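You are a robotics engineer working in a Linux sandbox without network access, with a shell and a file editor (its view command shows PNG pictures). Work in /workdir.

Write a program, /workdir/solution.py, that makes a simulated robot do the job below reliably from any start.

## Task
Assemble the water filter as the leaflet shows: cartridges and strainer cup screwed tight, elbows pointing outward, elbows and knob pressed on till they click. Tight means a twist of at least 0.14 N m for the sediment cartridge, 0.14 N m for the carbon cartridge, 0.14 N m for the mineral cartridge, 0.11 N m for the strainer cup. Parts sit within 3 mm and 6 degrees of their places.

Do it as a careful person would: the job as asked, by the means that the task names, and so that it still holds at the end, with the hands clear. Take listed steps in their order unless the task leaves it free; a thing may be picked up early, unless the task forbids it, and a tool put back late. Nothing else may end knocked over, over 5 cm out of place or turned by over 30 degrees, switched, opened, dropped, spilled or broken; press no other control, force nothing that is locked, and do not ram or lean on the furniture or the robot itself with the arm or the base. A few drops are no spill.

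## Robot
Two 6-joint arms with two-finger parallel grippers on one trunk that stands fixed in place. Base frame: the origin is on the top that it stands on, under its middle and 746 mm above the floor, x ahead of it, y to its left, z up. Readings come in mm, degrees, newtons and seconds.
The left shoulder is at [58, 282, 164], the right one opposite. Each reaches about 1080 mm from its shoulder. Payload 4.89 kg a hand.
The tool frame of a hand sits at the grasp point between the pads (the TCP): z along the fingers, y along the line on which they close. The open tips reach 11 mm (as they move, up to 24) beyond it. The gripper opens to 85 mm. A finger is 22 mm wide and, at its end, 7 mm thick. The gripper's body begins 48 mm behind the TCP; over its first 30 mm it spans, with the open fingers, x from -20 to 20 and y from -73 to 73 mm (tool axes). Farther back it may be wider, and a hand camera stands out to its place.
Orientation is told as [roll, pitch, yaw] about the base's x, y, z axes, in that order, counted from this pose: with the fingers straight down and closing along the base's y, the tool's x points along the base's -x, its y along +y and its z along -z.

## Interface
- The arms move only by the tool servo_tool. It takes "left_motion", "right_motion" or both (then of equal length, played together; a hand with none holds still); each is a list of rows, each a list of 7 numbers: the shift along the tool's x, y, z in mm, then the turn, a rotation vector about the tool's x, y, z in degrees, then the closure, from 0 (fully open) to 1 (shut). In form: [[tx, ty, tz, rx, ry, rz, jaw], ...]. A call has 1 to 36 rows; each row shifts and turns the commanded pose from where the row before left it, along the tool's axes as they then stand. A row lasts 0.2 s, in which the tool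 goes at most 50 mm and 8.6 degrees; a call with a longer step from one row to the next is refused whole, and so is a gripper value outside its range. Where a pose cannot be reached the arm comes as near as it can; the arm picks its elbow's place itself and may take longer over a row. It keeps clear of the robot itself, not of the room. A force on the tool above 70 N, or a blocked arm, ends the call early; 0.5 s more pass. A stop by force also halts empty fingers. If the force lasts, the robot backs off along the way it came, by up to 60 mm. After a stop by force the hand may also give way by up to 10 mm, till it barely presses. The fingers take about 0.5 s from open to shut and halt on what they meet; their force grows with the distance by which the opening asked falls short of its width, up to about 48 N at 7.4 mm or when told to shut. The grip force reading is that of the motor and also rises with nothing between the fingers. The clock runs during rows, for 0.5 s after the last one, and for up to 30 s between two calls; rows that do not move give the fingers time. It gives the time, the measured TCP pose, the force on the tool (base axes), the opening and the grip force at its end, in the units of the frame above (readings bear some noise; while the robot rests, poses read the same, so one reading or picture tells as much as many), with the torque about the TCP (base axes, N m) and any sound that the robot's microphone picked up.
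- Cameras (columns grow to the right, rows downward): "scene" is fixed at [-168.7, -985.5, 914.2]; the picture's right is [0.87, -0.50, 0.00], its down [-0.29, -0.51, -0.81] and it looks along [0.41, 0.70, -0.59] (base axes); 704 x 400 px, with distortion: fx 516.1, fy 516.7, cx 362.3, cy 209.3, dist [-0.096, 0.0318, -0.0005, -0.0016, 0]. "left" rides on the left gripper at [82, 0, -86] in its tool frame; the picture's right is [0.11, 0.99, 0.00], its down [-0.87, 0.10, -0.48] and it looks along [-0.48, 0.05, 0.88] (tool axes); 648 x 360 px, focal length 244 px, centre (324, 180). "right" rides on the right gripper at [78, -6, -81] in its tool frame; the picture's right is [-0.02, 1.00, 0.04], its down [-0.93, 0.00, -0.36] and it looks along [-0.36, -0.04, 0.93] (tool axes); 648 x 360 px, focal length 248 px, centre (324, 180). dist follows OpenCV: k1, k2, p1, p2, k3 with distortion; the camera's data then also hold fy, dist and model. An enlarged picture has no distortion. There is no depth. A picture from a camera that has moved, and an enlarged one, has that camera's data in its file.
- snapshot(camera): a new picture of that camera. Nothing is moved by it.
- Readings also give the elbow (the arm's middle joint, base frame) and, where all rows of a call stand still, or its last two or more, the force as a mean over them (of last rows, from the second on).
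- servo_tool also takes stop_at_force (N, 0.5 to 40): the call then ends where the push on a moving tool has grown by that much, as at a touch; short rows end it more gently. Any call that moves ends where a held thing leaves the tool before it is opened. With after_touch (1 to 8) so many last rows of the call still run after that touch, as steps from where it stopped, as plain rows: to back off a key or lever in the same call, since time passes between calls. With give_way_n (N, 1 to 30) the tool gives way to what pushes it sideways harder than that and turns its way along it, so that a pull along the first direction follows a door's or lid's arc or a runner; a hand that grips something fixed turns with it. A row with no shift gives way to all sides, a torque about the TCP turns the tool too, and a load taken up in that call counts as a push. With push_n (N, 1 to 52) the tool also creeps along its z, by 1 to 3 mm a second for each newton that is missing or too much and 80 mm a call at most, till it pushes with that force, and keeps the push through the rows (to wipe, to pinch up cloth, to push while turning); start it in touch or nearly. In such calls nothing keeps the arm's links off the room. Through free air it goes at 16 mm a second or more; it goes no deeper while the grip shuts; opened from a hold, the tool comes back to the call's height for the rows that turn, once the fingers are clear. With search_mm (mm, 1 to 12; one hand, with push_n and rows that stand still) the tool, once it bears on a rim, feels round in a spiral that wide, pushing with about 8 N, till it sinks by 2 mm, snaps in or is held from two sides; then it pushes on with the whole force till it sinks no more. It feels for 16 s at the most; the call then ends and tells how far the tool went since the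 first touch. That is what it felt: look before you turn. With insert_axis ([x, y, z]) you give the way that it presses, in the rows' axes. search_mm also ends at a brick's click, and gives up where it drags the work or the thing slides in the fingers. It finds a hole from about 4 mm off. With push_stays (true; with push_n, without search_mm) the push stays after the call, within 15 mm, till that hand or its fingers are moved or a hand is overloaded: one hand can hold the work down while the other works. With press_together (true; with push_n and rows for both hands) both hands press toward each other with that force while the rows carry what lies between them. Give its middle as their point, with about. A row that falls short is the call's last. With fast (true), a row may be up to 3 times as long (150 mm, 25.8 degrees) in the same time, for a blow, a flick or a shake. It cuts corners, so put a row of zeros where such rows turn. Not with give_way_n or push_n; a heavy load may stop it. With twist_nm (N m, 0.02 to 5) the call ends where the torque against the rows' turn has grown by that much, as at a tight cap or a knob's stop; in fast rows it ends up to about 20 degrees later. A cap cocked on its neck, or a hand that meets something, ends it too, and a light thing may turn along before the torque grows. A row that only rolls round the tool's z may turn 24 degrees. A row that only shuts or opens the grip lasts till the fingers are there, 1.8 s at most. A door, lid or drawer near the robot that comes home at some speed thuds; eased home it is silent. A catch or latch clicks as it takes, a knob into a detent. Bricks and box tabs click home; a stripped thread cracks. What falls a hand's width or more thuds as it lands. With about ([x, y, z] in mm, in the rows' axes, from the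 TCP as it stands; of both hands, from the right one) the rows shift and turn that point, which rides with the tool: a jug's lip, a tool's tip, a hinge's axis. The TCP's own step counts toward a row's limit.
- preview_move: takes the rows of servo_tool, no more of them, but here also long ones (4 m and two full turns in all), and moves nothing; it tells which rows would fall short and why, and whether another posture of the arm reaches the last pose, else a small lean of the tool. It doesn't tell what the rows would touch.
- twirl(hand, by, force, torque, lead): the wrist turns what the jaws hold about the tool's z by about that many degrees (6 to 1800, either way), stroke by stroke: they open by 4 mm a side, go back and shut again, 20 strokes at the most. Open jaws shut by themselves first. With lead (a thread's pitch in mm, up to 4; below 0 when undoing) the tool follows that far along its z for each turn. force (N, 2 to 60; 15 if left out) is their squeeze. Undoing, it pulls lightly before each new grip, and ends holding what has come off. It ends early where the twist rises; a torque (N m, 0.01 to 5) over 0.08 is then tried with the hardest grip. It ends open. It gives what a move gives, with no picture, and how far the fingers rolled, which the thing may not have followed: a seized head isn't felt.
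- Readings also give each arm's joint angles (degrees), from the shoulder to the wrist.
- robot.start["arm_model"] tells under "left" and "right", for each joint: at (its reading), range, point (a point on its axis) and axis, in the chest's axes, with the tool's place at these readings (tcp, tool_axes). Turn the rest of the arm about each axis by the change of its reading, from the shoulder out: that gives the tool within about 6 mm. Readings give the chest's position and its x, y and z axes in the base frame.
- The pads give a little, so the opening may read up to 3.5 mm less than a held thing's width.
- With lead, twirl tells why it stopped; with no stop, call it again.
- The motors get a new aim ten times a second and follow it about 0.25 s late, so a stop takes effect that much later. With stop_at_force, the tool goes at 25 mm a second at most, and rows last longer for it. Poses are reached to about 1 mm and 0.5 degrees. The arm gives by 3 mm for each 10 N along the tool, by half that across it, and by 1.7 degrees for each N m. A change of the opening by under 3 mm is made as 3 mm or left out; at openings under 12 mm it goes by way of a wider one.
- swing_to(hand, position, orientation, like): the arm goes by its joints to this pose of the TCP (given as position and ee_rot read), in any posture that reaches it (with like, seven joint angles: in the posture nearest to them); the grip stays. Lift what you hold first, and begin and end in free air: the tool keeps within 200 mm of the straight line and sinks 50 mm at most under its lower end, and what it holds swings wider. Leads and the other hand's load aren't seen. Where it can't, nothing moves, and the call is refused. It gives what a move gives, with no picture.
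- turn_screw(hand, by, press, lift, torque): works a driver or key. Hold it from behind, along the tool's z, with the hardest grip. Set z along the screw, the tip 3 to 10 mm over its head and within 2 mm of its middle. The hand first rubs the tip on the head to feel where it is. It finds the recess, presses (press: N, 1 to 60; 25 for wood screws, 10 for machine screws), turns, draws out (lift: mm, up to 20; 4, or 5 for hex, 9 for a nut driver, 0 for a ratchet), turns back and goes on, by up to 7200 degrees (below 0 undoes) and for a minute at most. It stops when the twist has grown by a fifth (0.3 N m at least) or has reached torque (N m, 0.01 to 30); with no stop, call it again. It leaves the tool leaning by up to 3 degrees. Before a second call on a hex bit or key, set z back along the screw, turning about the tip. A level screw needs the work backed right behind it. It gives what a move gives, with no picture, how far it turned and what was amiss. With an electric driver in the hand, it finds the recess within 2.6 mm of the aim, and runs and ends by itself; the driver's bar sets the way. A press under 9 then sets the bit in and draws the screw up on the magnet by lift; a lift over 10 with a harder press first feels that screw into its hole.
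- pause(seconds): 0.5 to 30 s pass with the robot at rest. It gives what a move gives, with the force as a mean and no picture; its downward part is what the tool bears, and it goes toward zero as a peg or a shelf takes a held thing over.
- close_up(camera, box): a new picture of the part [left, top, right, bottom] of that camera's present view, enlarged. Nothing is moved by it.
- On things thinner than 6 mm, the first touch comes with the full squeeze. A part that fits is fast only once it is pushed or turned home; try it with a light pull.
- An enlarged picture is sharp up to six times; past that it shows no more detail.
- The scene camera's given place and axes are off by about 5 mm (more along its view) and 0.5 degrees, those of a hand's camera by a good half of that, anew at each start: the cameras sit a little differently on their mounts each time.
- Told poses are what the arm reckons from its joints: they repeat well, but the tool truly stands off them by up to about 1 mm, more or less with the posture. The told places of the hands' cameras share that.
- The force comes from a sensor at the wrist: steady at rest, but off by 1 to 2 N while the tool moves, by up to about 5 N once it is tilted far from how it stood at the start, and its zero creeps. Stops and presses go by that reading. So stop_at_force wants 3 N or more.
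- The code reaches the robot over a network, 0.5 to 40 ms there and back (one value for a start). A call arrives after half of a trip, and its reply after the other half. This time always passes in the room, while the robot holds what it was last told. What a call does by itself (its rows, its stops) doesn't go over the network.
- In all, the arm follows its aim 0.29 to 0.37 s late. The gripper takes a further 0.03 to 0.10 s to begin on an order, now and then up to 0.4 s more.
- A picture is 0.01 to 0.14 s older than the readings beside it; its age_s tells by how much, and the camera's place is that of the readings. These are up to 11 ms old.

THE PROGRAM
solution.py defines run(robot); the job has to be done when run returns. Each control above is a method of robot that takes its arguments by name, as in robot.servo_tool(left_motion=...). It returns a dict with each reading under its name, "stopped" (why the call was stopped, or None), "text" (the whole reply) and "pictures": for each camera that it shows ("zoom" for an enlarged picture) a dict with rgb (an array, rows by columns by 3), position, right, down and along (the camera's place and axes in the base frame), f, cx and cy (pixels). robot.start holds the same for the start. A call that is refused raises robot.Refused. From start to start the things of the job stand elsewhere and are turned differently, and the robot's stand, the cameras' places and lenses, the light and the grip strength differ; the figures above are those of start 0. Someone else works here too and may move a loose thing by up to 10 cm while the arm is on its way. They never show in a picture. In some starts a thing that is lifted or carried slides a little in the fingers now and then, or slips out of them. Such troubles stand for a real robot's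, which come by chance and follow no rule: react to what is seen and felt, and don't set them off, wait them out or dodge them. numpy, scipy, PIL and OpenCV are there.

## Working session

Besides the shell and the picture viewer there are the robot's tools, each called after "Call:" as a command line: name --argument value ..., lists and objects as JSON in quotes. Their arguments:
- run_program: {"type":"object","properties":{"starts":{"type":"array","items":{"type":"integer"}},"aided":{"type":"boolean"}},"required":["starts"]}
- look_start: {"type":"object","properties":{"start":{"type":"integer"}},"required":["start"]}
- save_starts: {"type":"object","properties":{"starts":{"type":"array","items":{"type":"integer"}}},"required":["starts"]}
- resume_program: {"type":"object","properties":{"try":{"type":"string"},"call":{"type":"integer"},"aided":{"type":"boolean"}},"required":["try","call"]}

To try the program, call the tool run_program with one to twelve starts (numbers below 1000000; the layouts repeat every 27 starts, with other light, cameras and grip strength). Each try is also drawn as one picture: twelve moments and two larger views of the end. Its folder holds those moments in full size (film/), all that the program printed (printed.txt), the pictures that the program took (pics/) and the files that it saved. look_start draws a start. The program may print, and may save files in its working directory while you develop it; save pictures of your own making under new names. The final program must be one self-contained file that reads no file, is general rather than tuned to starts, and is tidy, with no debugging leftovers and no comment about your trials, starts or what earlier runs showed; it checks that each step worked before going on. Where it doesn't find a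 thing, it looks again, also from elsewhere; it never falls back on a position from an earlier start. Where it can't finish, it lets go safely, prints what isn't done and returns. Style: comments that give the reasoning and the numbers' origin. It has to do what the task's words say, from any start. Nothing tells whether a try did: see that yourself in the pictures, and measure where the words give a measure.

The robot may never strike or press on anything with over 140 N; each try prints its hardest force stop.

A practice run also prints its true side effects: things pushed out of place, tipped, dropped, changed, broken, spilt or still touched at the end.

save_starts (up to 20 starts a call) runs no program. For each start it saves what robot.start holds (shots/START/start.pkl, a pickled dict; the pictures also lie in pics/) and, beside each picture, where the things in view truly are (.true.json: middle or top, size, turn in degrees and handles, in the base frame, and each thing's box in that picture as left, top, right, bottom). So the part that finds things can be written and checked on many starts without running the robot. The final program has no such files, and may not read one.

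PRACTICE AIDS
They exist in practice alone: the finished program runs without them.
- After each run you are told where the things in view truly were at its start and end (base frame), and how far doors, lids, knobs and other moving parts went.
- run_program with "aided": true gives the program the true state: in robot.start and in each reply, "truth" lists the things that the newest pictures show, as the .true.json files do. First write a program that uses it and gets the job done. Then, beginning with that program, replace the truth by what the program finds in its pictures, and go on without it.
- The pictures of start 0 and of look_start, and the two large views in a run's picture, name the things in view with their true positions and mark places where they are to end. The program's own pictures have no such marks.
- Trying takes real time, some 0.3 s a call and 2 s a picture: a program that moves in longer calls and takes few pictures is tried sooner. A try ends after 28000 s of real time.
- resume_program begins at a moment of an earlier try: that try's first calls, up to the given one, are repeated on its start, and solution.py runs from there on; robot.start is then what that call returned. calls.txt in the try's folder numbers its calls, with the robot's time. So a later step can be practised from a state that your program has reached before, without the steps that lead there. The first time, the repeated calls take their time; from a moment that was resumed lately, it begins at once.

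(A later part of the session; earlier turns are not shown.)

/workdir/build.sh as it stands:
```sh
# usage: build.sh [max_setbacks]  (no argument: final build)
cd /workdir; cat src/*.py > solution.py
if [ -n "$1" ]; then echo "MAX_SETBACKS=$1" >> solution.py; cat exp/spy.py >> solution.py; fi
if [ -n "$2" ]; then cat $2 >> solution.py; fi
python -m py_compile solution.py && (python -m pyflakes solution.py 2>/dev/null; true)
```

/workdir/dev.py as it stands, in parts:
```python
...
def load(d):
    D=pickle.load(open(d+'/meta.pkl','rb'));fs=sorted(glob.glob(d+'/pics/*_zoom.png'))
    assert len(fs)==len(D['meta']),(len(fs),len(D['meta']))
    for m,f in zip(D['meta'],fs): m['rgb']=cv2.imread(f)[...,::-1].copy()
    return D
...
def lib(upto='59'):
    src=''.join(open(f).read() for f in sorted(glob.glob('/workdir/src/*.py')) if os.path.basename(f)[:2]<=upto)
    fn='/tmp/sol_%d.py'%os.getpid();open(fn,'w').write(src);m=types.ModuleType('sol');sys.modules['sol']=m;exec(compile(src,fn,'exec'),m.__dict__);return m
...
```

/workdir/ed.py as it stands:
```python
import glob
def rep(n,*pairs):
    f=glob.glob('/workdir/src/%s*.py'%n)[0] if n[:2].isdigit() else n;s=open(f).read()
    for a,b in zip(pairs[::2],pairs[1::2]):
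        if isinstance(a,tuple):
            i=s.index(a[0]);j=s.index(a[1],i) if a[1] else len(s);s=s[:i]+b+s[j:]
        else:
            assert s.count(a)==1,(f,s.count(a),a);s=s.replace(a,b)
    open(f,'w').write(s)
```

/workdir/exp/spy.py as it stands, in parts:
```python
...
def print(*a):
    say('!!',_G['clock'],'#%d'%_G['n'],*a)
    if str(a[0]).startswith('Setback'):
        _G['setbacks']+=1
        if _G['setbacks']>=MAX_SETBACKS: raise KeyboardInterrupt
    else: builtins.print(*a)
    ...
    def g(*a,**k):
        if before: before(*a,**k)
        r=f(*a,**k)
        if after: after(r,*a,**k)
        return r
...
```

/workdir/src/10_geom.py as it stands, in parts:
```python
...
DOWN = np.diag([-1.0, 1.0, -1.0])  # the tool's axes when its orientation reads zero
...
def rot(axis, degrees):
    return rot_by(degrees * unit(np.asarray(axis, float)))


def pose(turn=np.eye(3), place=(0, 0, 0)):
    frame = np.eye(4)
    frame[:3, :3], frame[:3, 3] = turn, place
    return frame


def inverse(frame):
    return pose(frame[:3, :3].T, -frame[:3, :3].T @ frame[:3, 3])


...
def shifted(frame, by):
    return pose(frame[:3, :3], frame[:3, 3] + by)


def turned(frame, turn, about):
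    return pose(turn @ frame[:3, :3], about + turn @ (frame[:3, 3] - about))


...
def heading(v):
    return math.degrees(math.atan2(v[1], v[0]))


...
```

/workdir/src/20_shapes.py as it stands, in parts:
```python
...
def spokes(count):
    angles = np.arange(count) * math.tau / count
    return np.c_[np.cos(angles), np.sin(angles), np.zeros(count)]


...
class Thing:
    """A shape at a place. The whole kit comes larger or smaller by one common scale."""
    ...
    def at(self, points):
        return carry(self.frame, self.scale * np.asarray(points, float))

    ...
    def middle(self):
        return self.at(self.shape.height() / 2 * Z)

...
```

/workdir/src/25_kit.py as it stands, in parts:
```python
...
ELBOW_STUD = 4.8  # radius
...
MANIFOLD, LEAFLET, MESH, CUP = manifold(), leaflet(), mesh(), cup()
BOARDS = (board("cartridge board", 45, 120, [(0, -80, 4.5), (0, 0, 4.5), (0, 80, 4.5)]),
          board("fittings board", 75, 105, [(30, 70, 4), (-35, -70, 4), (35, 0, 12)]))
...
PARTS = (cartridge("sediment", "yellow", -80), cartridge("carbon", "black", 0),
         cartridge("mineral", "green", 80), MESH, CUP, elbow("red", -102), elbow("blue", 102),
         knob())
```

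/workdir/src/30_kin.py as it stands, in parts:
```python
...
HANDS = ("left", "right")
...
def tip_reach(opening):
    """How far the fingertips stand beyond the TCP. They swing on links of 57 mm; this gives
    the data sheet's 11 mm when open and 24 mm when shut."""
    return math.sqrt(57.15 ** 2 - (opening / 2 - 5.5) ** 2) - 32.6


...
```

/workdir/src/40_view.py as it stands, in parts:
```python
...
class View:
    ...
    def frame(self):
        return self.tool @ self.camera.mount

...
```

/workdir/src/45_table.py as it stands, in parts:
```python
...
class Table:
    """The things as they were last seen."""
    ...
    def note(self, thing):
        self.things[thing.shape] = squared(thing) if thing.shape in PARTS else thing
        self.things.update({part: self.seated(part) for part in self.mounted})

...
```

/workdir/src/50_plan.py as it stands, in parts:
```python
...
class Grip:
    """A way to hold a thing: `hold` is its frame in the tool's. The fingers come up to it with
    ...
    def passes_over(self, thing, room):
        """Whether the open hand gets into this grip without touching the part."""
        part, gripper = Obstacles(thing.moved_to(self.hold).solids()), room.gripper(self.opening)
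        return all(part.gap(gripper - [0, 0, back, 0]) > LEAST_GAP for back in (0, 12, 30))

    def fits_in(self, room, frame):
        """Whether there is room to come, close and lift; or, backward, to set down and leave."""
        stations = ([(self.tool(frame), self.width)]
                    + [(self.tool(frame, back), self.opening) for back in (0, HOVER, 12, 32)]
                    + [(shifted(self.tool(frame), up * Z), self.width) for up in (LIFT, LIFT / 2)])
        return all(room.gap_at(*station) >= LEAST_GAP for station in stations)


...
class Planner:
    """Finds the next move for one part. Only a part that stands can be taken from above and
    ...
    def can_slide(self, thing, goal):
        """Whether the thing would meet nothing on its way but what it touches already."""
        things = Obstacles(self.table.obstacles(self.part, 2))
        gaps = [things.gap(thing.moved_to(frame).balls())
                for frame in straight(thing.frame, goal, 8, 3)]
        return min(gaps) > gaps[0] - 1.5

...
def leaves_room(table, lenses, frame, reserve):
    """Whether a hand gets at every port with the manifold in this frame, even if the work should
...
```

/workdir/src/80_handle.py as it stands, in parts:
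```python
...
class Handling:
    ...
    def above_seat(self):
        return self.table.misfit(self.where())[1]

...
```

```bash
cd /workdir; cat src/35_room.py src/40_view.py; cat exp/spy.py; cat ov.sh lg.sh t10.py
```

```text
# ---------------------------------------------------------------------------
# Keeping clear: what one arm must not meet, and ways round it
# ---------------------------------------------------------------------------

SELF_MARGIN = 22.0  # preview_move reports a shortfall from about this near to the other links
CEILING = 765.0  # a shelf hangs on the wall from about 780 mm up


def resting_joints(swivel=0.0):
    """Folded back over its own foot with the hand turned outward, an arm leaves the table free."""
    return np.array([swivel, -45.0, 105.0, 60.0, 128.0, 0.0])


def mast():
    """The post between the arms, with its bracket and the mast that leans back from it."""
    return [drum(pose(), 64, -20, 60), drum(pose(), 50, 0, 110),
            block(pose(), (-120, -37, 85), (76, 37, 122)),
            rod(np.array([15.0, 0, 110]), np.array([-220.0, 0, 820]), 42)]


def feet():
    """The arms' feet on their plates."""
    places = [pose(place=MIRROR[hand] @ ARM_ROOT * [1, 1, 0]) for hand in HANDS]
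    return [solid for place in places for solid in (
        drum(place, 64 + SELF_MARGIN, 0, 250), drum(place, 78 + SELF_MARGIN, 0, 50),
        block(place, (-100, -100, -20), (100, 100, 2)))]


class Room:
    """What stands round one arm: the things on the table, the robot and the other arm."""

    def __init__(self, hand, things, lenses, other_joints):
        self.hand, self.lens, other = hand, lenses[hand], OTHER[hand]
        tool = tool_pose(other, other_joints)
        other_arm = [rod(*link) for link in arm_links(other, other_joints)]
        other_arm += [block(tool, low, high)
                      for low, high, _ in gripper_boxes(FULL_OPENING, lenses[other])]
        other_arm.append(drum(tool, 40, -200, -96))
        fixed = mast() + [solid.placed(pose(), padding=SELF_MARGIN) for solid in other_arm]
        shelf = block(pose(), (250, -FAR, CEILING), (FAR, FAR, FAR))
        self.obstacles = Obstacles(things + fixed + feet() + [shelf])
        # The shoulder swings round low enough to meet a standing cartridge, but never the table.
        self.by_shoulder = Obstacles([solid for solid in things if solid.half[0] < FAR] + fixed)
        self.grippers = {}

    def gripper(self, opening):
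        key = round(opening * 2) / 2
        if key not in self.grippers:
            self.grippers[key] = gripper_points(key, self.lens)
        return self.grippers[key]

    def gap(self, joints, opening, load=None):
        """The least room left round arm, gripper and load (balls in the tool's axes)."""
        if joints is None:
            return -FAR
        links, tool = arm_links(self.hand, joints), tool_pose(self.hand, joints)
        own_arm = [rod(a, b, radius + SELF_MARGIN) for a, b, radius in links[:4]]
        gap = min(self.by_shoulder.gap(link_balls(links[:3])),
                  self.obstacles.gap(link_balls(links[3:])),
                  Obstacles(own_arm[:2]).gap(link_balls(links[4:])))
        if gap < -SELF_MARGIN:
            return gap
        gripper = self.gripper(opening)
        fingers = gripper[:, 3] == 0
        for group in (gripper[fingers], gripper[~fingers], load):
            if group is not None:
                balls = np.c_[carry(tool, group[:, :3]), group[:, 3]]
                gap = min(gap, self.obstacles.gap(balls, max(gap, 0)), Obstacles(own_arm).gap(balls))
        return gap

    def gap_at(self, tool, opening, load=None):
        return self.gap(joints_for(self.hand, tool), opening, load)

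    def leg_is_clear(self, start, goal, opening, load):
        """Whether turning the joints evenly from start to goal keeps 12 mm of room, which covers
        the corners that the arm cuts. Near an end that has less, that end's room has to do."""
        ends = [tool_pose(self.hand, joints) for joints in (start, goal)]
        length = (np.linalg.norm(ends[1][:3, 3] - ends[0][:3, 3])
                  + 2.5 * np.abs(goal - start).max())  # a degree moves the camera about 2.5 mm
        first, last = (min(self.gap(joints, opening, load), 12) - 1 for joints in (start, goal))
        shares = spaced(0, 1, 18 / max(length, 1))[1:-1]
        return all(self.gap(start + share * (goal - start), opening, load)
                   >= min(12, first + 0.05 * share * length, last + 0.05 * (1 - share) * length)
                   for share in np.r_[shares[::4], np.delete(shares, np.s_[::4])])

    def routes(self, start, goal, opening, load=None, cruise=0.0):
        """Ways from start to goal, as joint waypoints. Unless it is a short hop, a way runs at the
        cruising height, or as much higher as the things in between demand."""
        def raised(joints, height):
            tool = tool_pose(self.hand, joints)
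            above = joints_for(self.hand, shifted(tool, max(height - tool[2, 3], 0) * Z))
            return joints if above is None else above

        def is_clear(way):
            free = min(self.gap(way[0], opening, load), self.gap(way[-1], opening, load), 8) - 0.5
            return (all(self.gap(joints, opening, load) >= free for joints in way[1:-1])
                    and all(self.leg_is_clear(a, b, opening, load) for a, b in zip(way, way[1:])))

        def ways():
            ends = np.array([tool_pose(self.hand, joints)[:3, 3] for joints in (start, goal)])
            lowest = max(ends[:, 2].min(), cruise)
            if np.linalg.norm(ends[1] - ends[0]) < 60:
                yield [start, goal]
            for height in lowest + np.arange(0, 281, 40):
                yield [start, raised(start, height), raised(goal, height), goal]
            # Last, a detour by a third waypoint, drawn ever farther from the direct way.
            dice = np.random.default_rng(0)
            for spread in np.linspace(8, 40, 150):
                a, b = (raised(end, lowest + dice.uniform(0, 280)) for end in (start, goal))
                between = a + dice.uniform(0, 1, 6) * (b - a) + dice.normal(0, spread, 6)
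                if joints_for(self.hand, tool_pose(self.hand, between)) is not None:
                    yield [start, a, np.clip(between, JOINT_LOW, JOINT_HIGH), b, goal]

        return filter(is_clear, ways())



# ---------------------------------------------------------------------------
# Pictures, and fitting shapes to them
# ---------------------------------------------------------------------------

def joined(pictures):
    """One picture from close-ups taken from one place: (tones, focal length, centre). Tones are
    logarithms, so that the close-ups' different exposures can be evened out where they overlap."""
    focal = min(picture["f"] for picture in pictures)
    corners = [(np.array([(0, 0), picture["rgb"].shape[1::-1]]) - [picture["cx"], picture["cy"]])
               * focal / picture["f"] for picture in pictures]
    low, high = np.min(corners, axis=(0, 1)), np.max(corners, axis=(0, 1))
    width, height = np.round(high - low).astype(int)
    tones = np.full((height, width, 3), np.nan, np.float32)
    gains = [np.zeros(3, np.float32)]
    for picture, (corner, _) in zip(pictures, corners):
        zoom = focal / picture["f"]
        placing = np.c_[zoom * np.eye(2), corner - low + (zoom - 1) / 2]
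        tile = cv2.warpAffine(np.log(picture["rgb"] + np.float32(DARK)), placing, (width, height),
                              borderValue=(np.nan,) * 3)
        overlap = (tones - tile)[np.isfinite(tones + tile)[..., 0]]
        if overlap.size:
            gains.append(np.median(overlap, axis=0))
        tones = np.where(np.isnan(tones), tile + gains[-1], tones)
    return tones - np.mean(gains, axis=0), focal, -low - 0.5


DARK = 30.0  # added before the logarithm, so that the grain in dark areas isn't blown up


CHANCE = 0.3  # how well a wrongly placed edge matches on average
HUES = {"red": (2, 22), "yellow": (45, 18), "green": (125, 35), "teal": (172, 32), "blue": (221, 20)}
PAINTS = [*HUES, "grey", "white", "black"]


def paint_evidence(rgb):
    """For each paint, how much each pixel speaks for (above zero) or against it. The limits are
    wide because light and colour cast vary; the edges decide, paints only tell like shapes apart."""
    def rising(values, low, high):
        return np.clip((values - low) / (high - low), 0, 1)

    hue, saturation, value = cv2.split(cv2.cvtColor(np.nan_to_num(rgb).clip(0), cv2.COLOR_RGB2HSV))
    vivid, pale = rising(saturation, 0.12, 0.3), rising(saturation * value / (value + 15), 0.38, 0.15)
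    coloured = [vivid * rising(np.abs(wrapped(hue - middle)), spread + 8, spread - 8) - 0.4
                for middle, spread in HUES.values()]
    plain = [pale, pale * rising(value, 50, 110), rising(value, 150, 70) * pale]
    return np.array(coloured + [0.7 * (paint - 0.7) for paint in plain], np.float16)


class Camera:
    """A hand's camera. Its mount and colour cast are corrected once it has seen the manifold."""

    def __init__(self, picture, tool):
        axes = np.c_[picture["right"], picture["down"], picture["along"]]
        self.mount = inverse(tool) @ pose(Rotation.from_matrix(axes).as_matrix(), picture["position"])
        self.focal, self.size = picture["f"], np.array(picture["rgb"].shape[1::-1])
        self.cast = np.ones(3, np.float32)


class View:
    """A picture from a hand's camera, with the solids of the robot that stood in its way."""

    def __init__(self, pictures, tool, camera, blockers):
        self.tones, self.focal, self.centre = joined(pictures)
        self.tool, self.camera, self.blockers = tool, camera, blockers
        smooth = cv2.GaussianBlur(self.tones, (5, 5), 0.8)
        dx, dy = (np.nan_to_num(cv2.Sobel(smooth, -1, *order, scale=1 / 8)) for order in ((1, 0), (0, 1)))
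        # Gradients with their angle doubled: light-to-dark and dark-to-light then count alike.
        doubled = cv2.GaussianBlur(np.dstack([(dx * dx - dy * dy).sum(axis=2), (2 * dx * dy).sum(axis=2)]),
                                   (3, 3), 0.6)
        steepness = np.linalg.norm(doubled, axis=2, keepdims=True) ** 0.5
        grain = max(3 * np.median(steepness[::4, ::4]), 0.025)
        self.slopes = doubled / (steepness * grain + 1e-9)  # length 1 for an edge just above the grain
        self.charts = {}

    def paints(self):
        smooth = cv2.GaussianBlur(self.tones, (5, 5), 0.8)
        return paint_evidence((np.exp(smooth) - np.float32(DARK)) / self.camera.cast)

    def chart(self, cell):
        """Evidence for edges of eight directions, then for each paint, in cells of so many pixels.
        Where edges run every way, as in print, none of them counts."""
        if cell not in self.charts:
            length = np.linalg.norm(self.slopes, axis=2)
            steep = np.array([cv2.dilate(2 * self.slopes @ way[:2].astype(np.float32) - length,
                                         np.ones((2 * cell + 1,) * 2, np.uint8))[::cell, ::cell]
                              for way in spokes(8)]).clip(0)
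            edges = steep ** 2 / (steep ** 2 + 1)
            chart = np.r_[edges - np.maximum(edges.mean(axis=0), CHANCE), self.paints[:, ::cell, ::cell]]
            chart[:, np.isnan(self.tones[::cell, ::cell, 0])] = 0
            self.charts[cell] = np.pad(np.round(100 * chart).astype(np.int8), ((0, 0), (1, 1), (1, 1)))
        return self.charts[cell]

    def frame(self):
        return self.tool @ self.camera.mount

    def pixels(self, points):
        local = carry(inverse(self.frame()), points)
        return local[..., :2] / np.maximum(local[..., 2:], 1) * self.focal + self.centre

    def contains(self, pixels):
        return np.all((pixels > 3) & (pixels < np.array(self.tones.shape[1::-1]) - 4), axis=-1)

    def spots_of(self, thing, others=()):
        """Which of the thing's paint spots show, and their pixels as an index (rows, columns)."""
        spots = thing.at(thing.shape.spots)
        hidden = Obstacles(self.blockers + thing.solids() + list(others)).hide(spots, self.frame()[:3, 3])
        shows = self.contains(self.pixels(spots)) & ~hidden
        return shows, tuple(self.pixels(spots[shows]).round().astype(int).T[::-1])

    def match(self, thing, reach, others):
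        """Pairs the thing's edges with the picture's, looking about `reach` mm to each side.
        Gives the points, the directions across the edges, the offsets found and their trust."""
        eye = self.frame()[:3, 3]
        points, directions, shows = thing.shape.outline(carry(inverse(thing.frame), [eye]) / thing.scale)
        points, directions = thing.at(points[shows]), directions[shows] @ thing.frame[:3, :3].T
        seen = self.contains(self.pixels(points))
        seen[seen] = ~Obstacles(self.blockers + others).hide(points[seen], eye, shrink=-1)
        if not seen.any():
            return np.zeros((0, 3)), np.zeros((0, 3)), np.zeros(0), np.zeros(0)
        points, directions = points[seen], directions[seen]
        across = unit(np.cross(points - eye, directions))
        pixel = np.mean((points - eye) @ self.frame()[:3, 2]) / self.focal  # in mm
        reach = max(reach, pixel)
        steps = np.arange(-math.ceil(4 * reach / pixel), math.ceil(4 * reach / pixel) + 1) * pixel / 1.5
        at = self.pixels(points)
        probes = at[:, None] + steps[:, None] * (self.pixels(points + across) - at)[:, None]
        u, v = unit(self.pixels(points + directions) - at).T
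        slopes = cv2.remap(self.slopes, probes.astype(np.float32), None, cv2.INTER_CUBIC)
        aligned = slopes[..., 0] * (v * v - u * u)[:, None] - slopes[..., 1] * (2 * u * v)[:, None]
        steep = np.maximum(2 * aligned - np.linalg.norm(slopes, axis=2), 0)  # zero from 30 degrees off
        before, peak, after = steep[:, :-2], steep[:, 1:-1], steep[:, 2:]
        is_peak = (peak > before) & (peak >= after)
        offsets = steps[1:-1] + is_peak * (steps[1] - steps[0]) * (after - before) / np.maximum(
            2 * (2 * peak - before - after), 1e-6)
        trust = is_peak * peak ** 2 / (peak ** 2 + 1) * np.exp(-0.5 * (offsets / reach) ** 2)
        best = np.arange(len(points)), trust.argmax(axis=1)
        return points, across, offsets[best], trust[best]


FREE = (4, 4, 4, 12, 12, 12, 0)
UPRIGHT = (4, 4, 4, 0, 0, 12, 0)
FLAT = (4, 4, 0, 0, 0, 3, 0)
FINE, COARSE = (3, 2, 1.5, 1, 0.7, 0.5, 0.3, 0.3), (6, 5, 4, 3, 2, 1.5, 1, 1)


def fit(thing, views, freedom=FREE, reaches=FINE, others=(), remount=False):
    """Moves the thing till its edges lie on those in the views. `freedom` tells how far it may be
    off: shifts, turns about the base's axes and scale. With `remount` the camera's place on the
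    hand, which the views share, is corrected as well."""
    freedom = np.r_[freedom, np.repeat([3, 0.5], 3) * remount]
    gone = np.zeros(len(freedom))
    for reach in reaches:
        middle, normal, pull = thing.middle(), np.eye(len(freedom)), -gone
        for view in views:
            points, across, offsets, trust = view.match(thing, reach, list(others))
            axes, eye = view.frame()[:3, :3], view.frame()[:3, 3]
            effect = freedom * np.c_[across, np.radians(np.cross(points - middle, across)),
                                     (across * (points - middle)).sum(axis=1),
                                     -across @ axes, -np.radians(np.cross(points - eye, across)) @ axes]
            weighted = effect.T * trust / (2 * reach) ** 2
            normal, pull = normal + weighted @ effect, pull + weighted @ offsets
        step = np.linalg.solve(normal, pull)
        gone += step
        shift, spin, (growth,), slide, swivel = np.split(step * freedom, [3, 6, 7, 10])
        frame = turned(thing.frame, rot_by(spin), middle)
        thing = Thing(thing.shape, shifted(frame, shift + growth * (frame[:3, 3] - middle)), thing.scale * (1 + growth))
        views[0].camera.mount @= pose(rot_by(swivel), slide)
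    return thing


def sweep(thing, frames, shifts, views, step, samples):
    """The evidence for the thing in each of the frames (rows), shifted by each shift (columns)."""
    shape, axes, places = thing.shape, frames[:, :3, :3], frames[:, :3, 3]
    paints = np.array([8 + PAINTS.index(paint) for paint in shape.paints])
    scores = np.zeros((len(frames), len(shifts)), np.float32)
    # Within a patch of the table the thing shows much the same outline.
    patches = np.unique((shifts - shifts.min(axis=0)) // 130, axis=0, return_inverse=True)[1].ravel()
    for view, patch in itertools.product(views, np.unique(patches)):
        camera, here = view.frame(), shifts[patches == patch]
        sight = camera[:3, 3] - here.mean(axis=0)
        cell = max(1, round(0.5 * step * view.focal / camera[2, 3]))
        chart = view.chart(cell)
        eyes = np.einsum("fi,fij->fj", sight - places, axes) / thing.scale
        points, directions, shows = shape.outline(eyes)
        shows = np.c_[shows, shape.in_sight(shape.spots, eyes)]
        points = np.concatenate([points, np.broadcast_to(shape.spots, (len(frames), *shape.spots.shape))], axis=1)
        to_camera = axes.transpose(0, 2, 1) @ camera[:3, :3]
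        points = thing.scale * points @ to_camera + ((places - sight) @ camera[:3, :3])[:, None]
        across = np.cross(points[:, :directions.shape[1]], directions @ to_camera)
        layers = np.c_[np.round(np.arctan2(across[..., 1], across[..., 0]) * 8 / math.pi).astype(int) % 8,
                       np.tile(paints, (len(frames), 1))]
        # An even pick of what shows, weighted to stand for all of it.
        counts = shows.sum(axis=1)
        picks = np.take_along_axis(np.argsort(~shows, axis=1, kind="stable"),
                                   (np.outer(counts, np.arange(samples) + 0.5) / samples).astype(int), 1)
        lens = np.array([[view.focal, 0, view.centre[0] + 1.5 * cell], [0, view.focal, view.centre[1] + 1.5 * cell], [0, 0, cell]])
        moves = (lens @ camera[:3, :3].T @ (here - here.mean(axis=0)).T).astype(np.float32)
        for row, pick in enumerate(picks):
            u, v, depth = (lens @ points[row, pick].T).astype(np.float32)[:, :, None] + moves[:, None]
            cells = ((v / depth).clip(0, chart.shape[1] - 1).astype(np.int32) * chart.shape[2]
                     + (u / depth).clip(0, chart.shape[2] - 1).astype(np.int32))
            found = chart.take(cells + layers[row, pick, None] * chart[0].size)
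            scores[row, patches == patch] += found.sum(axis=0, dtype=np.int32) * counts[row] / samples
    return scores


def candidates(thing, turns, spots, views, step, count):
    """The likeliest placings of the thing, turned in one of these ways and resting on one of these
    spots, which lie `step` apart. A quick first pass leaves few spots for the thorough one."""
    frames = np.array([thing.resting(turn) for turn in turns])
    if len(spots) > 1500:
        spots = spots[np.argsort(-sweep(thing, frames, spots, views, step, 24).max(axis=0))[:1500]]
    scores = sweep(thing, frames, spots, views, step, 120)
    alike = np.einsum("aij,bij->ab", frames[:, :3, :3], frames[:, :3, :3]) > 1 + 2 * math.cos(math.radians(35))
    for _ in range(count):
        row, column = np.unravel_index(scores.argmax(), scores.shape)
        yield thing.moved_to(shifted(frames[row], spots[column]))
        scores[np.ix_(alike[row], np.linalg.norm(spots - spots[column], axis=1) < 3 * step)] = -np.inf


class Sighting:
    """A fitted thing with the evidence for it: `weight` in all, which ranks rival fits, and
    `quality` per sample in sight. Where paints count, a coloured thing is nothing without its
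    colour. From close by they don't, since the hand's shadow takes the colour away."""

    def __init__(self, thing, views, others, reach, painted):
        layers = np.array([PAINTS.index(paint) for paint in thing.shape.paints])
        evidence, colour = [np.zeros(20)], 0.0  # the zeros keep a glimpse from counting for much
        for view in views:
            evidence.append(view.match(thing, reach, others)[3] - CHANCE)
            if painted:
                shows, pixels = view.spots_of(thing, others)
                evidence.append(view.paints[(layers[shows], *pixels)].astype(float))
                colour += evidence[-1][layers[shows] < len(HUES)].sum()
        evidence = np.concatenate(evidence) - (colour < 0)
        self.thing, self.weight, self.quality = thing, evidence.sum(), evidence.mean()


def best_fit(guesses, views, freedom=FREE, reaches=FINE, others=(), retries=0, painted=True):
    """The best of the fits from these guesses. Since a fit can stick on a neighbouring edge, it is
    then retried from a little aside."""
    def attempt(guess):
        thing = fit(guess, views, freedom, reaches, others)
        return Sighting(thing, views, list(others), max(reaches[-1], 0.5), painted)

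    best = max(map(attempt, guesses), key=lambda sighting: sighting.weight)
    for nudge in np.random.default_rng(0).normal(0, 0.6, (retries, 6)) * freedom[:6]:
        frame = turned(best.thing.frame, rot_by(nudge[3:]), best.thing.middle())
        rival = attempt(best.thing.moved_to(shifted(frame, nudge[:3])))
        if rival.weight > best.weight + 0.03 * abs(best.weight):
            best = rival
    return best


def colour_cast(thing, views):
    """How the camera tints the thing's white and grey faces, where they aren't overexposed."""
    colours = [np.full((1, 3), 100, np.float32)]
    for view in views:
        shows, pixels = view.spots_of(thing)
        colours.append(np.exp(view.tones[pixels][np.isin(thing.shape.paints, ["white", "grey"])[shows]]) - DARK)
    colours = np.concatenate(colours)
    colours = colours[colours.max(axis=1) < 245]
    return np.median(colours / colours.mean(axis=1, keepdims=True), axis=0)


# ---- dev logging ----
import time,pickle,traceback,builtins
np.set_printoptions(precision=1,suppress=True,linewidth=200)
_log=open('log.txt','w');_G=dict(truth={},clock=0,n=0,pics=0,views=[],setbacks=0,t0=time.time())
def say(*a): builtins.print(*a,file=_log);_log.flush()
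def print(*a):
    say('!!',_G['clock'],'#%d'%_G['n'],*a)
    if str(a[0]).startswith('Setback'):
        _G['setbacks']+=1
        if _G['setbacks']>=MAX_SETBACKS: raise KeyboardInterrupt
    else: builtins.print(*a)
def V(x): return '['+' '.join('%.1f'%v for v in x)+']'
def wrap(cls,name,before=None,after=None):
    f=getattr(cls,name)
    def g(*a,**k):
        if before: before(*a,**k)
        r=f(*a,**k)
        if after: after(r,*a,**k)
        return r
    setattr(cls,name,g)
_STD=('clock','left_','right_','chest','left j','right j','head pan')
def _call(r,s,control,**k):
    _G['n']+=1;_G['clock']=r.get('clock',_G['clock'])
    if r.get('pictures'): _G['truth'].update({t['name']:t for t in r.get('truth') or []})
    if control=='close_up':
        _G['pics']+=1;_G.setdefault('tiles',[]).append(dict({a:b for a,b in r['pictures']['zoom'].items() if a!='rgb'},i=_G['pics']-1))
    elif control=='preview_move':
        if 'fall short' in r['text']: say('    PREVIEW',r['text'][:200])
    else:
        h='left' if 'left_motion' in k else 'right';o={a:b for a,b in k.items() if 'motion' not in a}
        say('    #%d %.0f %s n%d'%(_G['n'],r['clock'],h[0],len(k.get(h+'_motion',[]))),*['%s=%s'%(a[:4],b) for a,b in o.items()],V(r[h+'_position']),V(r[h+'_ee_rot']),'F'+V(r[h+'_contact_force']),'Mz%.2f'%r[h+'_torque'][2],'w%.1f/%.0f'%(r[h+'_gripper_width'],r[h+'_grip_force']),(r['stopped'] or '').replace('the force on the tool changed by as much as was asked','F').split('; the c')[0].split('hand)')[-1][:130],*[l[:150] for l in r['text'].split('\n') if l and not l.startswith(_STD) and l!=r['stopped'] and 'mean' not in l])
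wrap(Arms,'call',after=_call)
def _photo(v,s,hand,points,grain):
    tag=[f.name for f in traceback.extract_stack() if f.name not in('g','<listcomp>','_photo','confirm')][-1]
    _G['views'].append(dict(tag=tag,hand=hand,n=_G['n'],tiles=_G.pop('tiles'),tool=v.tool.copy(),mount=v.camera.mount.copy(),cast=v.camera.cast,blockers=[vars(b) for b in v.blockers],truth=dict(_G['truth']),table={k.name:(t.frame,t.scale) for k,t in s.table.things.items()},mounted=[p.name for p in s.table.mounted],part=_G.get('part'),fits=[]))
wrap(Pilot,'photograph',after=_photo)
def err(t):
    n={'manifold':'filter manifold','leaflet':'water filter leaflet'}.get(t.shape.name,t.shape.name);u=_G['truth'].get(n)
    s='%s %s lean%.1f'%(t.shape.name[:4],V(t.middle()),t.lean())
    if not u: return s+(' yaw%.1f s%.3f'%(heading(t.frame[:3,0]),t.scale) if t.shape not in PARTS else '')
    if t.shape in PARTS: return s+' ERR%s %.1f'%(V(t.middle()+(t.frame[:3,0]*5.4*t.scale if t.shape.spout is not None else 0)-u['centre']),t.lean()-u['tilt'])
    return s+' ERR%s yaw%.1f s%.3f/%.3f'%(V(t.at((0,96*(t.shape is LEAFLET),0))-[*u['centre'][:2],u['foot_top_z'][0]]),wrapped(heading(t.frame[:3,0])-u['yaw']),t.scale,u['size'][0]/264)
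_bf=best_fit
def best_fit(guesses,*a,**k):
    guesses=list(guesses);r=_bf(guesses,*a,**k);_G['q']=r.quality;_G.setdefault('qs',[]).append('%.2f'%r.quality)
    _G['views'][-1]['fits'].append((r.thing.shape.name,guesses[0].frame,r.thing.frame,r.thing.scale,r.quality));return r
def Q(): return 'q'+','.join(_G.pop('qs',[]))+' v%d'%(len(_G['views'])-1)
def _sight(r,s,sh,*a):
    _G['qs']=['%.2f'%r.quality];q=Q()
    if r.quality>SEEN: say('  search',err(r.thing),q)
wrap(Table,'sight',after=_sight)
wrap(Lookout,'survey',after=lambda r,s:[say('  MISSING',p.name) for p in(*PARTS,*BOARDS) if p not in s.table.things])
for _n in('find_manifold','calibrate'): wrap(Lookout,_n,after=lambda r,s,*a,_n=_n:say('  '+_n,err(s.table.things[MANIFOLD]),Q()))
wrap(Lookout,'find_leaflet',after=lambda r,s,*a:say('  leaflet',err(s.table.things[LEAFLET]) if LEAFLET in s.table.things else 'MISSING',Q()))
wrap(Lookout,'survey',before=lambda s:say('SURVEY',_G['clock'],'#%d'%_G['n'],Q()))
wrap(Lookout,'inspect',after=lambda r,s,*a:say('  inspect',err(r),Q()))
wrap(Lookout,'inspect_hold',after=lambda r,s,h,held:say('  hold',err(r.moved_to(s.pilot.tool(h)@r.frame)),'d'+V(r.frame[:3,3]-held.frame[:3,3])+V(turn_vector(r.frame[:3,:3]@held.frame[:3,:3].T)),Q()))
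wrap(Lookout,'inspect_seat',after=lambda r,s,*a:say('  seat',err(r),'misfit'+V(s.table.misfit(r)),Q()))
def _perf(s):
    g,m=s.grip,s.move;t=s.table.things[s.part];_G['part']=s.part.name
    say('MOVE %.0f #%d'%(_G['clock'],_G['n']),s.part.name,m.hand,m.swivel,'mount' if m.kind=='mount' else m.kind+' %s lean %.0f'%(V(m.goal[:3,3]),angle_between(m.goal[:3,2],Z)),'slant %.0f>%.0f w%.1f/%.1f'%(angle_between(g.tool(t.frame)[:3,2],-Z),angle_between(g.tool(m.goal)[:3,2],-Z),g.width,g.opening))
wrap(Handling,'perform',before=_perf)
for _n in('offer','sink'): wrap(Handling,_n,after=lambda r,s,_n=_n:say('  %s above %.1f'%(_n,s.above_seat())))
wrap(Handling,'stroke_poses',after=lambda r,*a:say('  arc',3*len(r[0])-3))
_run=run
def run(robot):
    try: _run(robot)
    except KeyboardInterrupt: pass
    except BaseException: say(traceback.format_exc());builtins.print('CRASH',traceback.format_exc()[-200:])
    say('END',_G['clock'],'real',round(time.time()-_G['t0']),'setbacks',_G['setbacks']);pickle.dump(_G['views'],open('views.pkl','wb'))
# ov.sh run_dir : overview without calls and survey details
grep -v '^    #' runs/$1/log.txt | awk '/^Traceback/{p=1} /^END/{p=0} !p' | grep -v "${2:-search\|calibrate\|leaflet\|find_mani\|inspect\|hold \|offer\|SURVEY\|screw \|sink\|arc \|press \|PREV}" | sed -e 's/\.0\([] ]\)/\1/g; s/-0\([] ]\)/0\1/g; s/ cartridge//; s/slant 0>0//; s/ w[0-9./]*$//' | uniq -f3 | cut -c1-130
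# lg.sh run_dir from to : log lines between call numbers
awk -v a=$2 -v b=$3 '/^    #/{n=substr($1,2)+0} /^Traceback/{p=1} /^END/{p=0} !p && n>=a && n<=b' runs/$1/log.txt | sed -e 's/\.0\([] ]\)/\1/g; s/-0\([] ]\)/0\1/g; s/the \(left\|right\) tool //; s/stopped in row/ROW/; s/^ *//' | cut -c1-${4:-190}
from dev import *
import signal
S=lib('99');from sol import *
SH={s.name:s for s in(MANIFOLD,LEAFLET,*BOARDS,*PARTS)};lens={h:np.array([80,0,-83.]) for h in HANDS}
def boom(*a): raise TimeoutError
signal.signal(signal.SIGALRM,boom)
for s in [int(a) for a in sys.argv[1:]] or STARTS:
    T=Table();T.surveyed=True
    for k,v in pickle.load(open('tables/%d.pkl'%s,'rb')).items():T.note(Thing(SH[k],*v))
    print('%2d'%s,end=' ')
    for p in PARTS:
        print(p.name[:3],end=' ')
        for i in range(6):
            t0=time.time();signal.alarm(90)
            try: m=next(Fitter.moves(types.SimpleNamespace(table=T,pilot=types.SimpleNamespace(lenses=lens)),p),None)
            except TimeoutError: m=None
            signal.alarm(0);t0=time.time()-t0
            if m is None: print('NONE %.0fs'%t0,end='');break
            g=m.grip;tl=lambda f:angle_between(g.tool(f)[:3,2],-Z)
            print('%s%s%s%s%s'%(m.hand[0].upper(),m.swivel or '','' if m.kind=='mount' else 'SLIDE%s%.0f'%((m.goal-T.things[m.shape].frame)[:2,3].round(),wrapped(heading(m.goal[:3,0])-heading(T.things[m.shape].frame[:3,0]))) if m.kind=='slide' else '(%.0f>%.0f)'%(tl(T.things[p].frame),tl(m.goal)),'' if g.opening-g.width>11 else '!%.1f'%((g.opening-g.width)/2),'' if t0<2 else '[%.0fs]'%t0),end='',flush=True)
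            if m.kind=='mount':break
            T.note(T.things[m.shape].moved_to(m.goal))
        T.mounted.append(p);T.note(T.things[MANIFOLD]);print(end=' | ')
    print()
```

```bash
cd /workdir; export OMP_NUM_THREADS=1 OPENBLAS_NUM_THREADS=1; python - <<'E'
from ed import rep
rep('80','''            if self.above_seat() > entry and "held from" not in reply["text"]:''','''            if self.above_seat() > entry + 2 * ("held from" in reply["text"]):''')
E
sh build.sh 5; (timeout 500 python t10.py 1 11 > /tmp/a.txt 2>&1 &) ; timeout 500 python t10.py 6 16 12; sleep 5; cat /tmp/a.txt
```

```text
 6 sed L | car L(45>45)L | min L(23>67)L | mes R | str R(55>37)R | red RSLIDE[20.  0.]0!0.0R(4>4)R(41>52)R | blu R(18>19)R(41>52)R | flo L | Traceback (most recent call last):
  File "/workdir/t10.py", line 9, in <module>
    for k,v in pickle.load(open('tables/%d.pkl'%s,'rb')).items():T.note(Thing(SH[k],*v))
                           ~~~~^^^^^^^^^^^^^^^^^^^^^^^^
FileNotFoundError: [Errno 2] No such file or directory: 'tables/16.pkl'
```

```bash
cd /workdir; ls tables; sleep 20; cat /tmp/a.txt
```

```text
0.pkl
1.pkl
10.pkl
12.pkl
17.pkl
2.pkl
3.pkl
4.pkl
5.pkl
6.pkl
8.pkl
9.pkl
 1 sed L[23s] | car R(30>60)L | min L(26>68)L | mes L | str L35(31>60)L | red L35(19>19)R35(41>52)L
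```

```bash
cd /workdir; sleep 45; cat /tmp/a.txt; echo; cat t12.py; cat t17.py
```

```text
 1 sed L[23s] | car R(30>60)L | min L(26>68)L | mes L | str L35(31>60)L | red L35(19>19)R35(41>52)L
from dev import *
S=lib();from sol import *
lens={h:np.array([80,0,-83.]) for h in HANDS}
for s in range(27):
    tr={}
    for f in glob.glob('shots/%d/pics/*.true.json'%s):
        J=json.load(open(f));J=J['things'] if isinstance(J,dict) else J
        tr.update({t['name']:t for t in J})
    t=tr['filter manifold'];z=t['foot_top_z'][0];T=Table();T.surveyed=True;T.note(Thing(MANIFOLD,pose(rot(Z,t['yaw']),[*t['centre'][:2],z]),t['size'][0]/264))
    l=tr['water filter leaflet'];R=rot(Z,l['yaw']);T.note(Thing(LEAFLET,pose(R,np.r_[l['centre'][:2],z]-R[:,1]*96),1))
    print('%2d'%s,t['centre'][:2],t['yaw'],round(T.scale(),2),end=' ')
    for p in PARTS:
        th=T.seated(p);out=''
        for h in HANDS:
            room=Room(h,T.obstacles(p),lens,resting_joints())
            G=list(top_grips(th,3))[::1 if p.spout is not None else 2]
            out+='%d'%sum(g.fits_in(room,th.frame) for g in G)+'/'
        print(p.name[:3],out[:-1],end=' ');T.mounted.append(p);T.note(T.things[MANIFOLD])
    print()
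from dev import *
S=lib('99');from sol import *
SH=shapes(S);ims=[]
for run,v,name in(('016_start20',22,'red elbow'),('016_start20',89,'blue elbow'),('016_start5',64,'red elbow')):
    R=recs(run);V=[rview(S,r) for r in R[v-2:v+1]];T=rtable(S,R[v+1]);t=T.things[SH[name]];u=R[v]['truth'][name];o=T.solids(t.shape)
    rep=lambda s:print('  w%.0f q%.2f'%(s.weight,s.quality),s.thing.middle()+s.thing.frame[:3,0]*5.4-u['centre'],round(s.thing.lean()),u['tilt'],s.thing.frame[2,0].round(2),'%.1fs'%(time.time()-t0))
    t0=time.time();rep(best_fit([t],V,FREE,FINE,o))
    for n in(600,2000):
        t0=time.time();turns=Rotation.random(n,random_state=0).as_matrix();sp=lattice(*[t.middle()[k]+np.arange(-9,10,3) for k in(0,1)],T.height()+np.array([0,3,6,10]))
        G=[fit(g,V,reaches=FINE[:3]) for g in candidates(t,turns,sp,V,3,14)];b=best_fit(G,V,FREE,FINE[1:],o,retries=6);rep(b)
    ims+=[draw(S,V[2],[t],1.6,200),draw(S,V[2],[b.thing],1.6,200)]
show(ims,6)
```

```bash
cd /workdir; cat /tmp/a.txt; echo; ps aux | grep t10 | head -3; grep -n "held from" src/80_handle.py
```

```text
 1 sed L[23s] | car R(30>60)L | min L(26>68)L | mes L | str L35(31>60)L | red L35(19>19)R35(41>52)L | blu NONE 90s | flo R(30>30)R | 
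Traceback (most recent call last):
  File "/workdir/t10.py", line 9, in <module>
    for k,v in pickle.load(open('tables/%d.pkl'%s,'rb')).items():T.note(Thing(SH[k],*v))
                           ~~~~^^^^^^^^^^^^^^^^^^^^^^^^
FileNotFoundError: [Errno 2] No such file or directory: 'tables/11.pkl'

agent     4994  0.0  0.0   4320  2676 ?        S    05:30   0:00 grep t10
161:            if self.above_seat() > entry + 2 * ("held from" in reply["text"]):
```

```bash
cd /workdir; export OMP_NUM_THREADS=1 OPENBLAS_NUM_THREADS=1; cat dev.py; cat > t18.py <<'E'
from dev import *
S=lib('99');from sol import *
SH={s.name:s for s in(MANIFOLD,LEAFLET,*BOARDS,*PARTS)};lens={h:np.array([80,0,-83.]) for h in HANDS}
np.set_printoptions(precision=0,suppress=True)
T=Table();T.surveyed=True
for k,v in pickle.load(open('tables/1.pkl','rb')).items():T.note(Thing(SH[k],*v))
for s,t in T.things.items(): print(s.name,t.middle(),round(heading(t.frame[:3,0])))
base,planner=T.things[MANIFOLD],Planner(T,lens,MANIFOLD)
stud=min((base.at(p.seat) for p in PARTS),key=np.linalg.norm);print(stud,base.scale)
width, lever = 2 * ELBOW_STUD * base.scale, (stud - base.frame[:3, 3]) * [1, 1, 0]
tools = [pose(rot(Z, yaw) @ DOWN, stud + (2.5 + tip_reach(width)) * Z) for yaw in range(0,360,30)]
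grips=[Grip(inverse(tool) @ base.frame, width, 5) for tool in tools]
for st in planner.stances[:2]:
    room=planner.room(st,0);print(st,[(int(g.fits_in(room,base.frame)),int(g.passes_over(base,room))) for g in grips])
for d in range(20,66,10):
    row=''
    for direction in spokes(24):
        yaw = np.degrees(d * np.cross(lever, direction)[2] / (150 ** 2 + lever @ lever))
        goal = shifted(turned(base.frame, rot(Z, yaw), stud), d * direction)
        row+='%d%d%d '%(np.linalg.norm(goal[:3, 3] - base.frame[:3, 3]) < 42,planner.can_slide(base, goal),leaves_room(T,lens,goal,8))
    print(d,row)
E
timeout 500 python t18.py
```

```text
import pickle,glob,numpy as np,cv2,json
def load(d):
    D=pickle.load(open(d+'/meta.pkl','rb'));fs=sorted(glob.glob(d+'/pics/*_zoom.png'))
    assert len(fs)==len(D['meta']),(len(fs),len(D['meta']))
    for m,f in zip(D['meta'],fs): m['rgb']=cv2.imread(f)[...,::-1].copy()
    return D
def ortho(ms,xr,yr,z,mmpp):
    xs=np.arange(xr[1],xr[0],-mmpp);ys=np.arange(yr[1],yr[0],-mmpp);out=np.zeros((len(xs),len(ys),3),'u1')
    P=np.stack([*np.meshgrid(xs,ys,indexing='ij'),np.full(out.shape[:2],z)],-1)
    for p in ms:
        q=(P-p['position'])@np.c_[p['right'],p['down'],p['along']]
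        u=(p['cx']+p['f']*q[...,0]/q[...,2]-.5).astype('f4');v=(p['cy']+p['f']*q[...,1]/q[...,2]-.5).astype('f4')
        ok=(u>=0)&(v>=0)&(u<=647)&(v<=359); out[ok]=cv2.remap(p['rgb'],u,v,cv2.INTER_LINEAR)[ok]
    return out
def show(ims,cols,f='/tmp/a.png'):
    h=max(i.shape[0] for i in ims);w=max(i.shape[1] for i in ims);rows=-(-len(ims)//cols);W=np.zeros((rows*h,cols*w,3),'u1')
    for k,i in enumerate(ims): W[k//cols*h:k//cols*h+i.shape[0],k%cols*w:k%cols*w+i.shape[1]]=i if i.ndim==3 else i[...,None]
    cv2.imwrite(f,W[...,::-1])
def mosaic(ms):
    f=min(m['f'] for m in ms)
    lo=np.min([-np.array([m['cx'],m['cy']])*f/m['f'] for m in ms],0);hi=np.max([(np.array(m['rgb'].shape[1::-1])-[m['cx'],m['cy']])*f/m['f'] for m in ms],0)
    sz=tuple(np.round(hi-lo).astype(int));out=np.zeros((sz[1],sz[0],3),'u1')
    for m in ms:
        k=f/m['f'];o=(.5-np.array([m['cx'],m['cy']]))*k-lo-.5
        cv2.warpAffine(m['rgb'],np.array([[k,0,o[0]],[0,k,o[1]]]),sz,out,borderMode=cv2.BORDER_TRANSPARENT)
    return dict(ms[0],rgb=out,f=f,cx=-lo[0],cy=-lo[1])
def get(D,h,tag): return mosaic([m for m in D['meta'] if m['hand']==h and m['tag']==tag])
STARTS=[0,1,2,3,4,5,6,8,9,10,12,17]
import types,sys,time,os
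def lib(upto='59'):
    src=''.join(open(f).read() for f in sorted(glob.glob('/workdir/src/*.py')) if os.path.basename(f)[:2]<=upto)
    fn='/tmp/sol_%d.py'%os.getpid();open(fn,'w').write(src);m=types.ModuleType('sol');sys.modules['sol']=m;exec(compile(src,fn,'exec'),m.__dict__);return m
def view(S,D,h,tag,mount):
    ms=[m for m in D['meta'] if m['hand']==h and m['tag']==tag];m=ms[0]
    bl=[S.block(m['tool'],lo,hi) for lo,hi,_ in S.gripper_boxes(m['w'],mount[:3,3])[:-1]]+[S.rod(*l) for l in S.arm_links(h,m['q'])[:4]+S.arm_links(S.OTHER[h],m['qo'])[:2]]
    return S.View(ms,m['tool'],types.SimpleNamespace(mount=mount,cast=D.get('cast',{}).get(h,np.ones(3,'f4'))),bl)
def draw(S,v,things,crop=None,size=320,reach=.4,dots=True):
    im=np.nan_to_num(np.exp(v.tones)-S.DARK).clip(0,255).astype('u1');o=np.zeros(2);k=1
    if crop is not None:
        t=things[0];P=v.pixels(t.at(t.shape.edges[:,:3]));c=(P.min(0)+P.max(0))/2;r=(P.max(0)-P.min(0)).max()*crop;k=size/r;o=c-r/2
        im=cv2.warpAffine(im,np.c_[k*np.eye(2),-k*o],(size,size),flags=cv2.INTER_CUBIC)
    for t in things if dots else []:
        p,a,off,tr=v.match(t,reach,[])
        for q,w in zip((v.pixels(p)-o)*k,tr): cv2.circle(im,tuple(np.round(q*8).astype(int)),8,(0,255,0) if w>.4 else (255,0,255),-1,cv2.LINE_AA,3)
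    return im
np.set_printoptions(precision=2,suppress=True,linewidth=200)
def calibrated(S,s):
    D=load('runs/011_start%d'%s);f='/tmp/cal%d.pkl'%s
    if not os.path.exists(f):
        t=D['truth']['filter manifold'];out={}
        for h in S.HANDS:
            M=D['mount'][h].copy();V=[view(S,D,h,'cal%d'%k,M) for k in range(7)]
            T=S.Thing(S.MANIFOLD,S.pose(S.rot(S.Z,t['yaw']),[*t['centre'][:2],t['foot_top_z'][0]]),t['size'][0]/264)
            F=S.fit(T,V,(5,5,5,0,0,3,.03),(5,5,4,4,3,3,2,2,1.5,1,1,.7,.5,.5),remount=True);out[h]=(M,F.frame,F.scale);out[h+'c']=S.colour_cast(F,V)
        pickle.dump(out,open(f,'wb'))
    out=pickle.load(open(f,'rb'));D['told']=D['mount'];D['mount']={h:out[h][0] for h in S.HANDS};D['cast']={h:out[h+'c'] for h in S.HANDS};D['man']=S.Thing(S.MANIFOLD,*out['left'][1:]);return D
def shapes(S): return {s.name:s for s in(S.MANIFOLD,S.LEAFLET,*S.BOARDS,*S.PARTS)}
def recs(run):
    R=pickle.load(open('runs/%s/views.pkl'%run,'rb'));fs=sorted(glob.glob('runs/%s/pics/*_zoom.png'%run),key=lambda f:int(os.path.basename(f).split('_')[0]))
    for r in R:
        for t in r['tiles']: t['file']=fs[t['i']] if t['i']<len(fs) else None
    return R
def rview(S,r):
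    return S.View([dict(t,rgb=cv2.imread(t['file'])[...,::-1].copy()) for t in r['tiles']],r['tool'],types.SimpleNamespace(mount=r['mount'].copy(),cast=r['cast']),[S.Solid(**b) for b in r['blockers']])
def rtable(S,r):
    T=S.Table();SH=shapes(S);T.surveyed=True;T.things={SH[k]:S.Thing(SH[k],*v) for k,v in r['table'].items()};T.mounted=[SH[k] for k in r['mounted']];return T
def moved(run):
    last={}
    for i,r in enumerate(recs(run)):
        for k,t in r['truth'].items():
            if k in last and np.linalg.norm(np.subtract(t['centre'],last[k][0]['centre']))>4 and k!=r['part']: print(run,k,'#%d-%d'%(last[k][1],r['n']),last[k][0]['centre'],last[k][0]['yaw'],'->',t['centre'],t['yaw'],t['tilt'])
            if k not in last or t is not last[k][0]: last[k]=t,r['n']
manifold [211. -68.  25.] 178
leaflet [429.  10. 131.] -96
sediment cartridge [228. 225.  66.] 0
mineral cartridge [151. 177.  32.] 150
red elbow [ 158. -208.   20.] 27
blue elbow [ 368. -282.   11.] 148
flow knob [ 160. -328.   22.] 0
carbon cartridge [330. 245.  33.] -115
strainer cup [ 258. -218.   26.] -74
mesh strainer [ 291. -269.   26.] 0
cartridge board [229. 224.   8.] 91
fittings board [ 225. -255.    8.] -84
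[104. -20.  37.] 1.0654486759720394
('right', 0) [(0, 1), (0, 1), (0, 1), (0, 1), (0, 1), (0, 1), (0, 1), (0, 1), (0, 1), (0, 1), (0, 1), (0, 1)]
('left', 0) [(0, 1), (0, 1), (0, 1), (0, 1), (0, 1), (0, 1), (0, 1), (0, 1), (0, 1), (0, 1), (0, 1), (0, 1)]
20 110 110 110 110 110 110 110 110 110 110 110 110 110 110 110 110 110 110 110 110 110 110 110 110 
30 110 110 110 110 110 110 110 110 110 110 110 110 110 110 110 110 110 110 110 110 110 110 110 110 
40 110 110 110 110 110 110 110 110 110 110 110 110 110 110 110 110 110 110 111 110 110 110 110 110 
50 010 010 110 110 110 110 110 110 010 010 010 010 010 010 110 110 110 111 111 111 011 010 010 010 
60 011 011 011 110 110 110 010 010 010 010 010 010 010 010 010 110 110 110 111 011 011 011 011 011 
```

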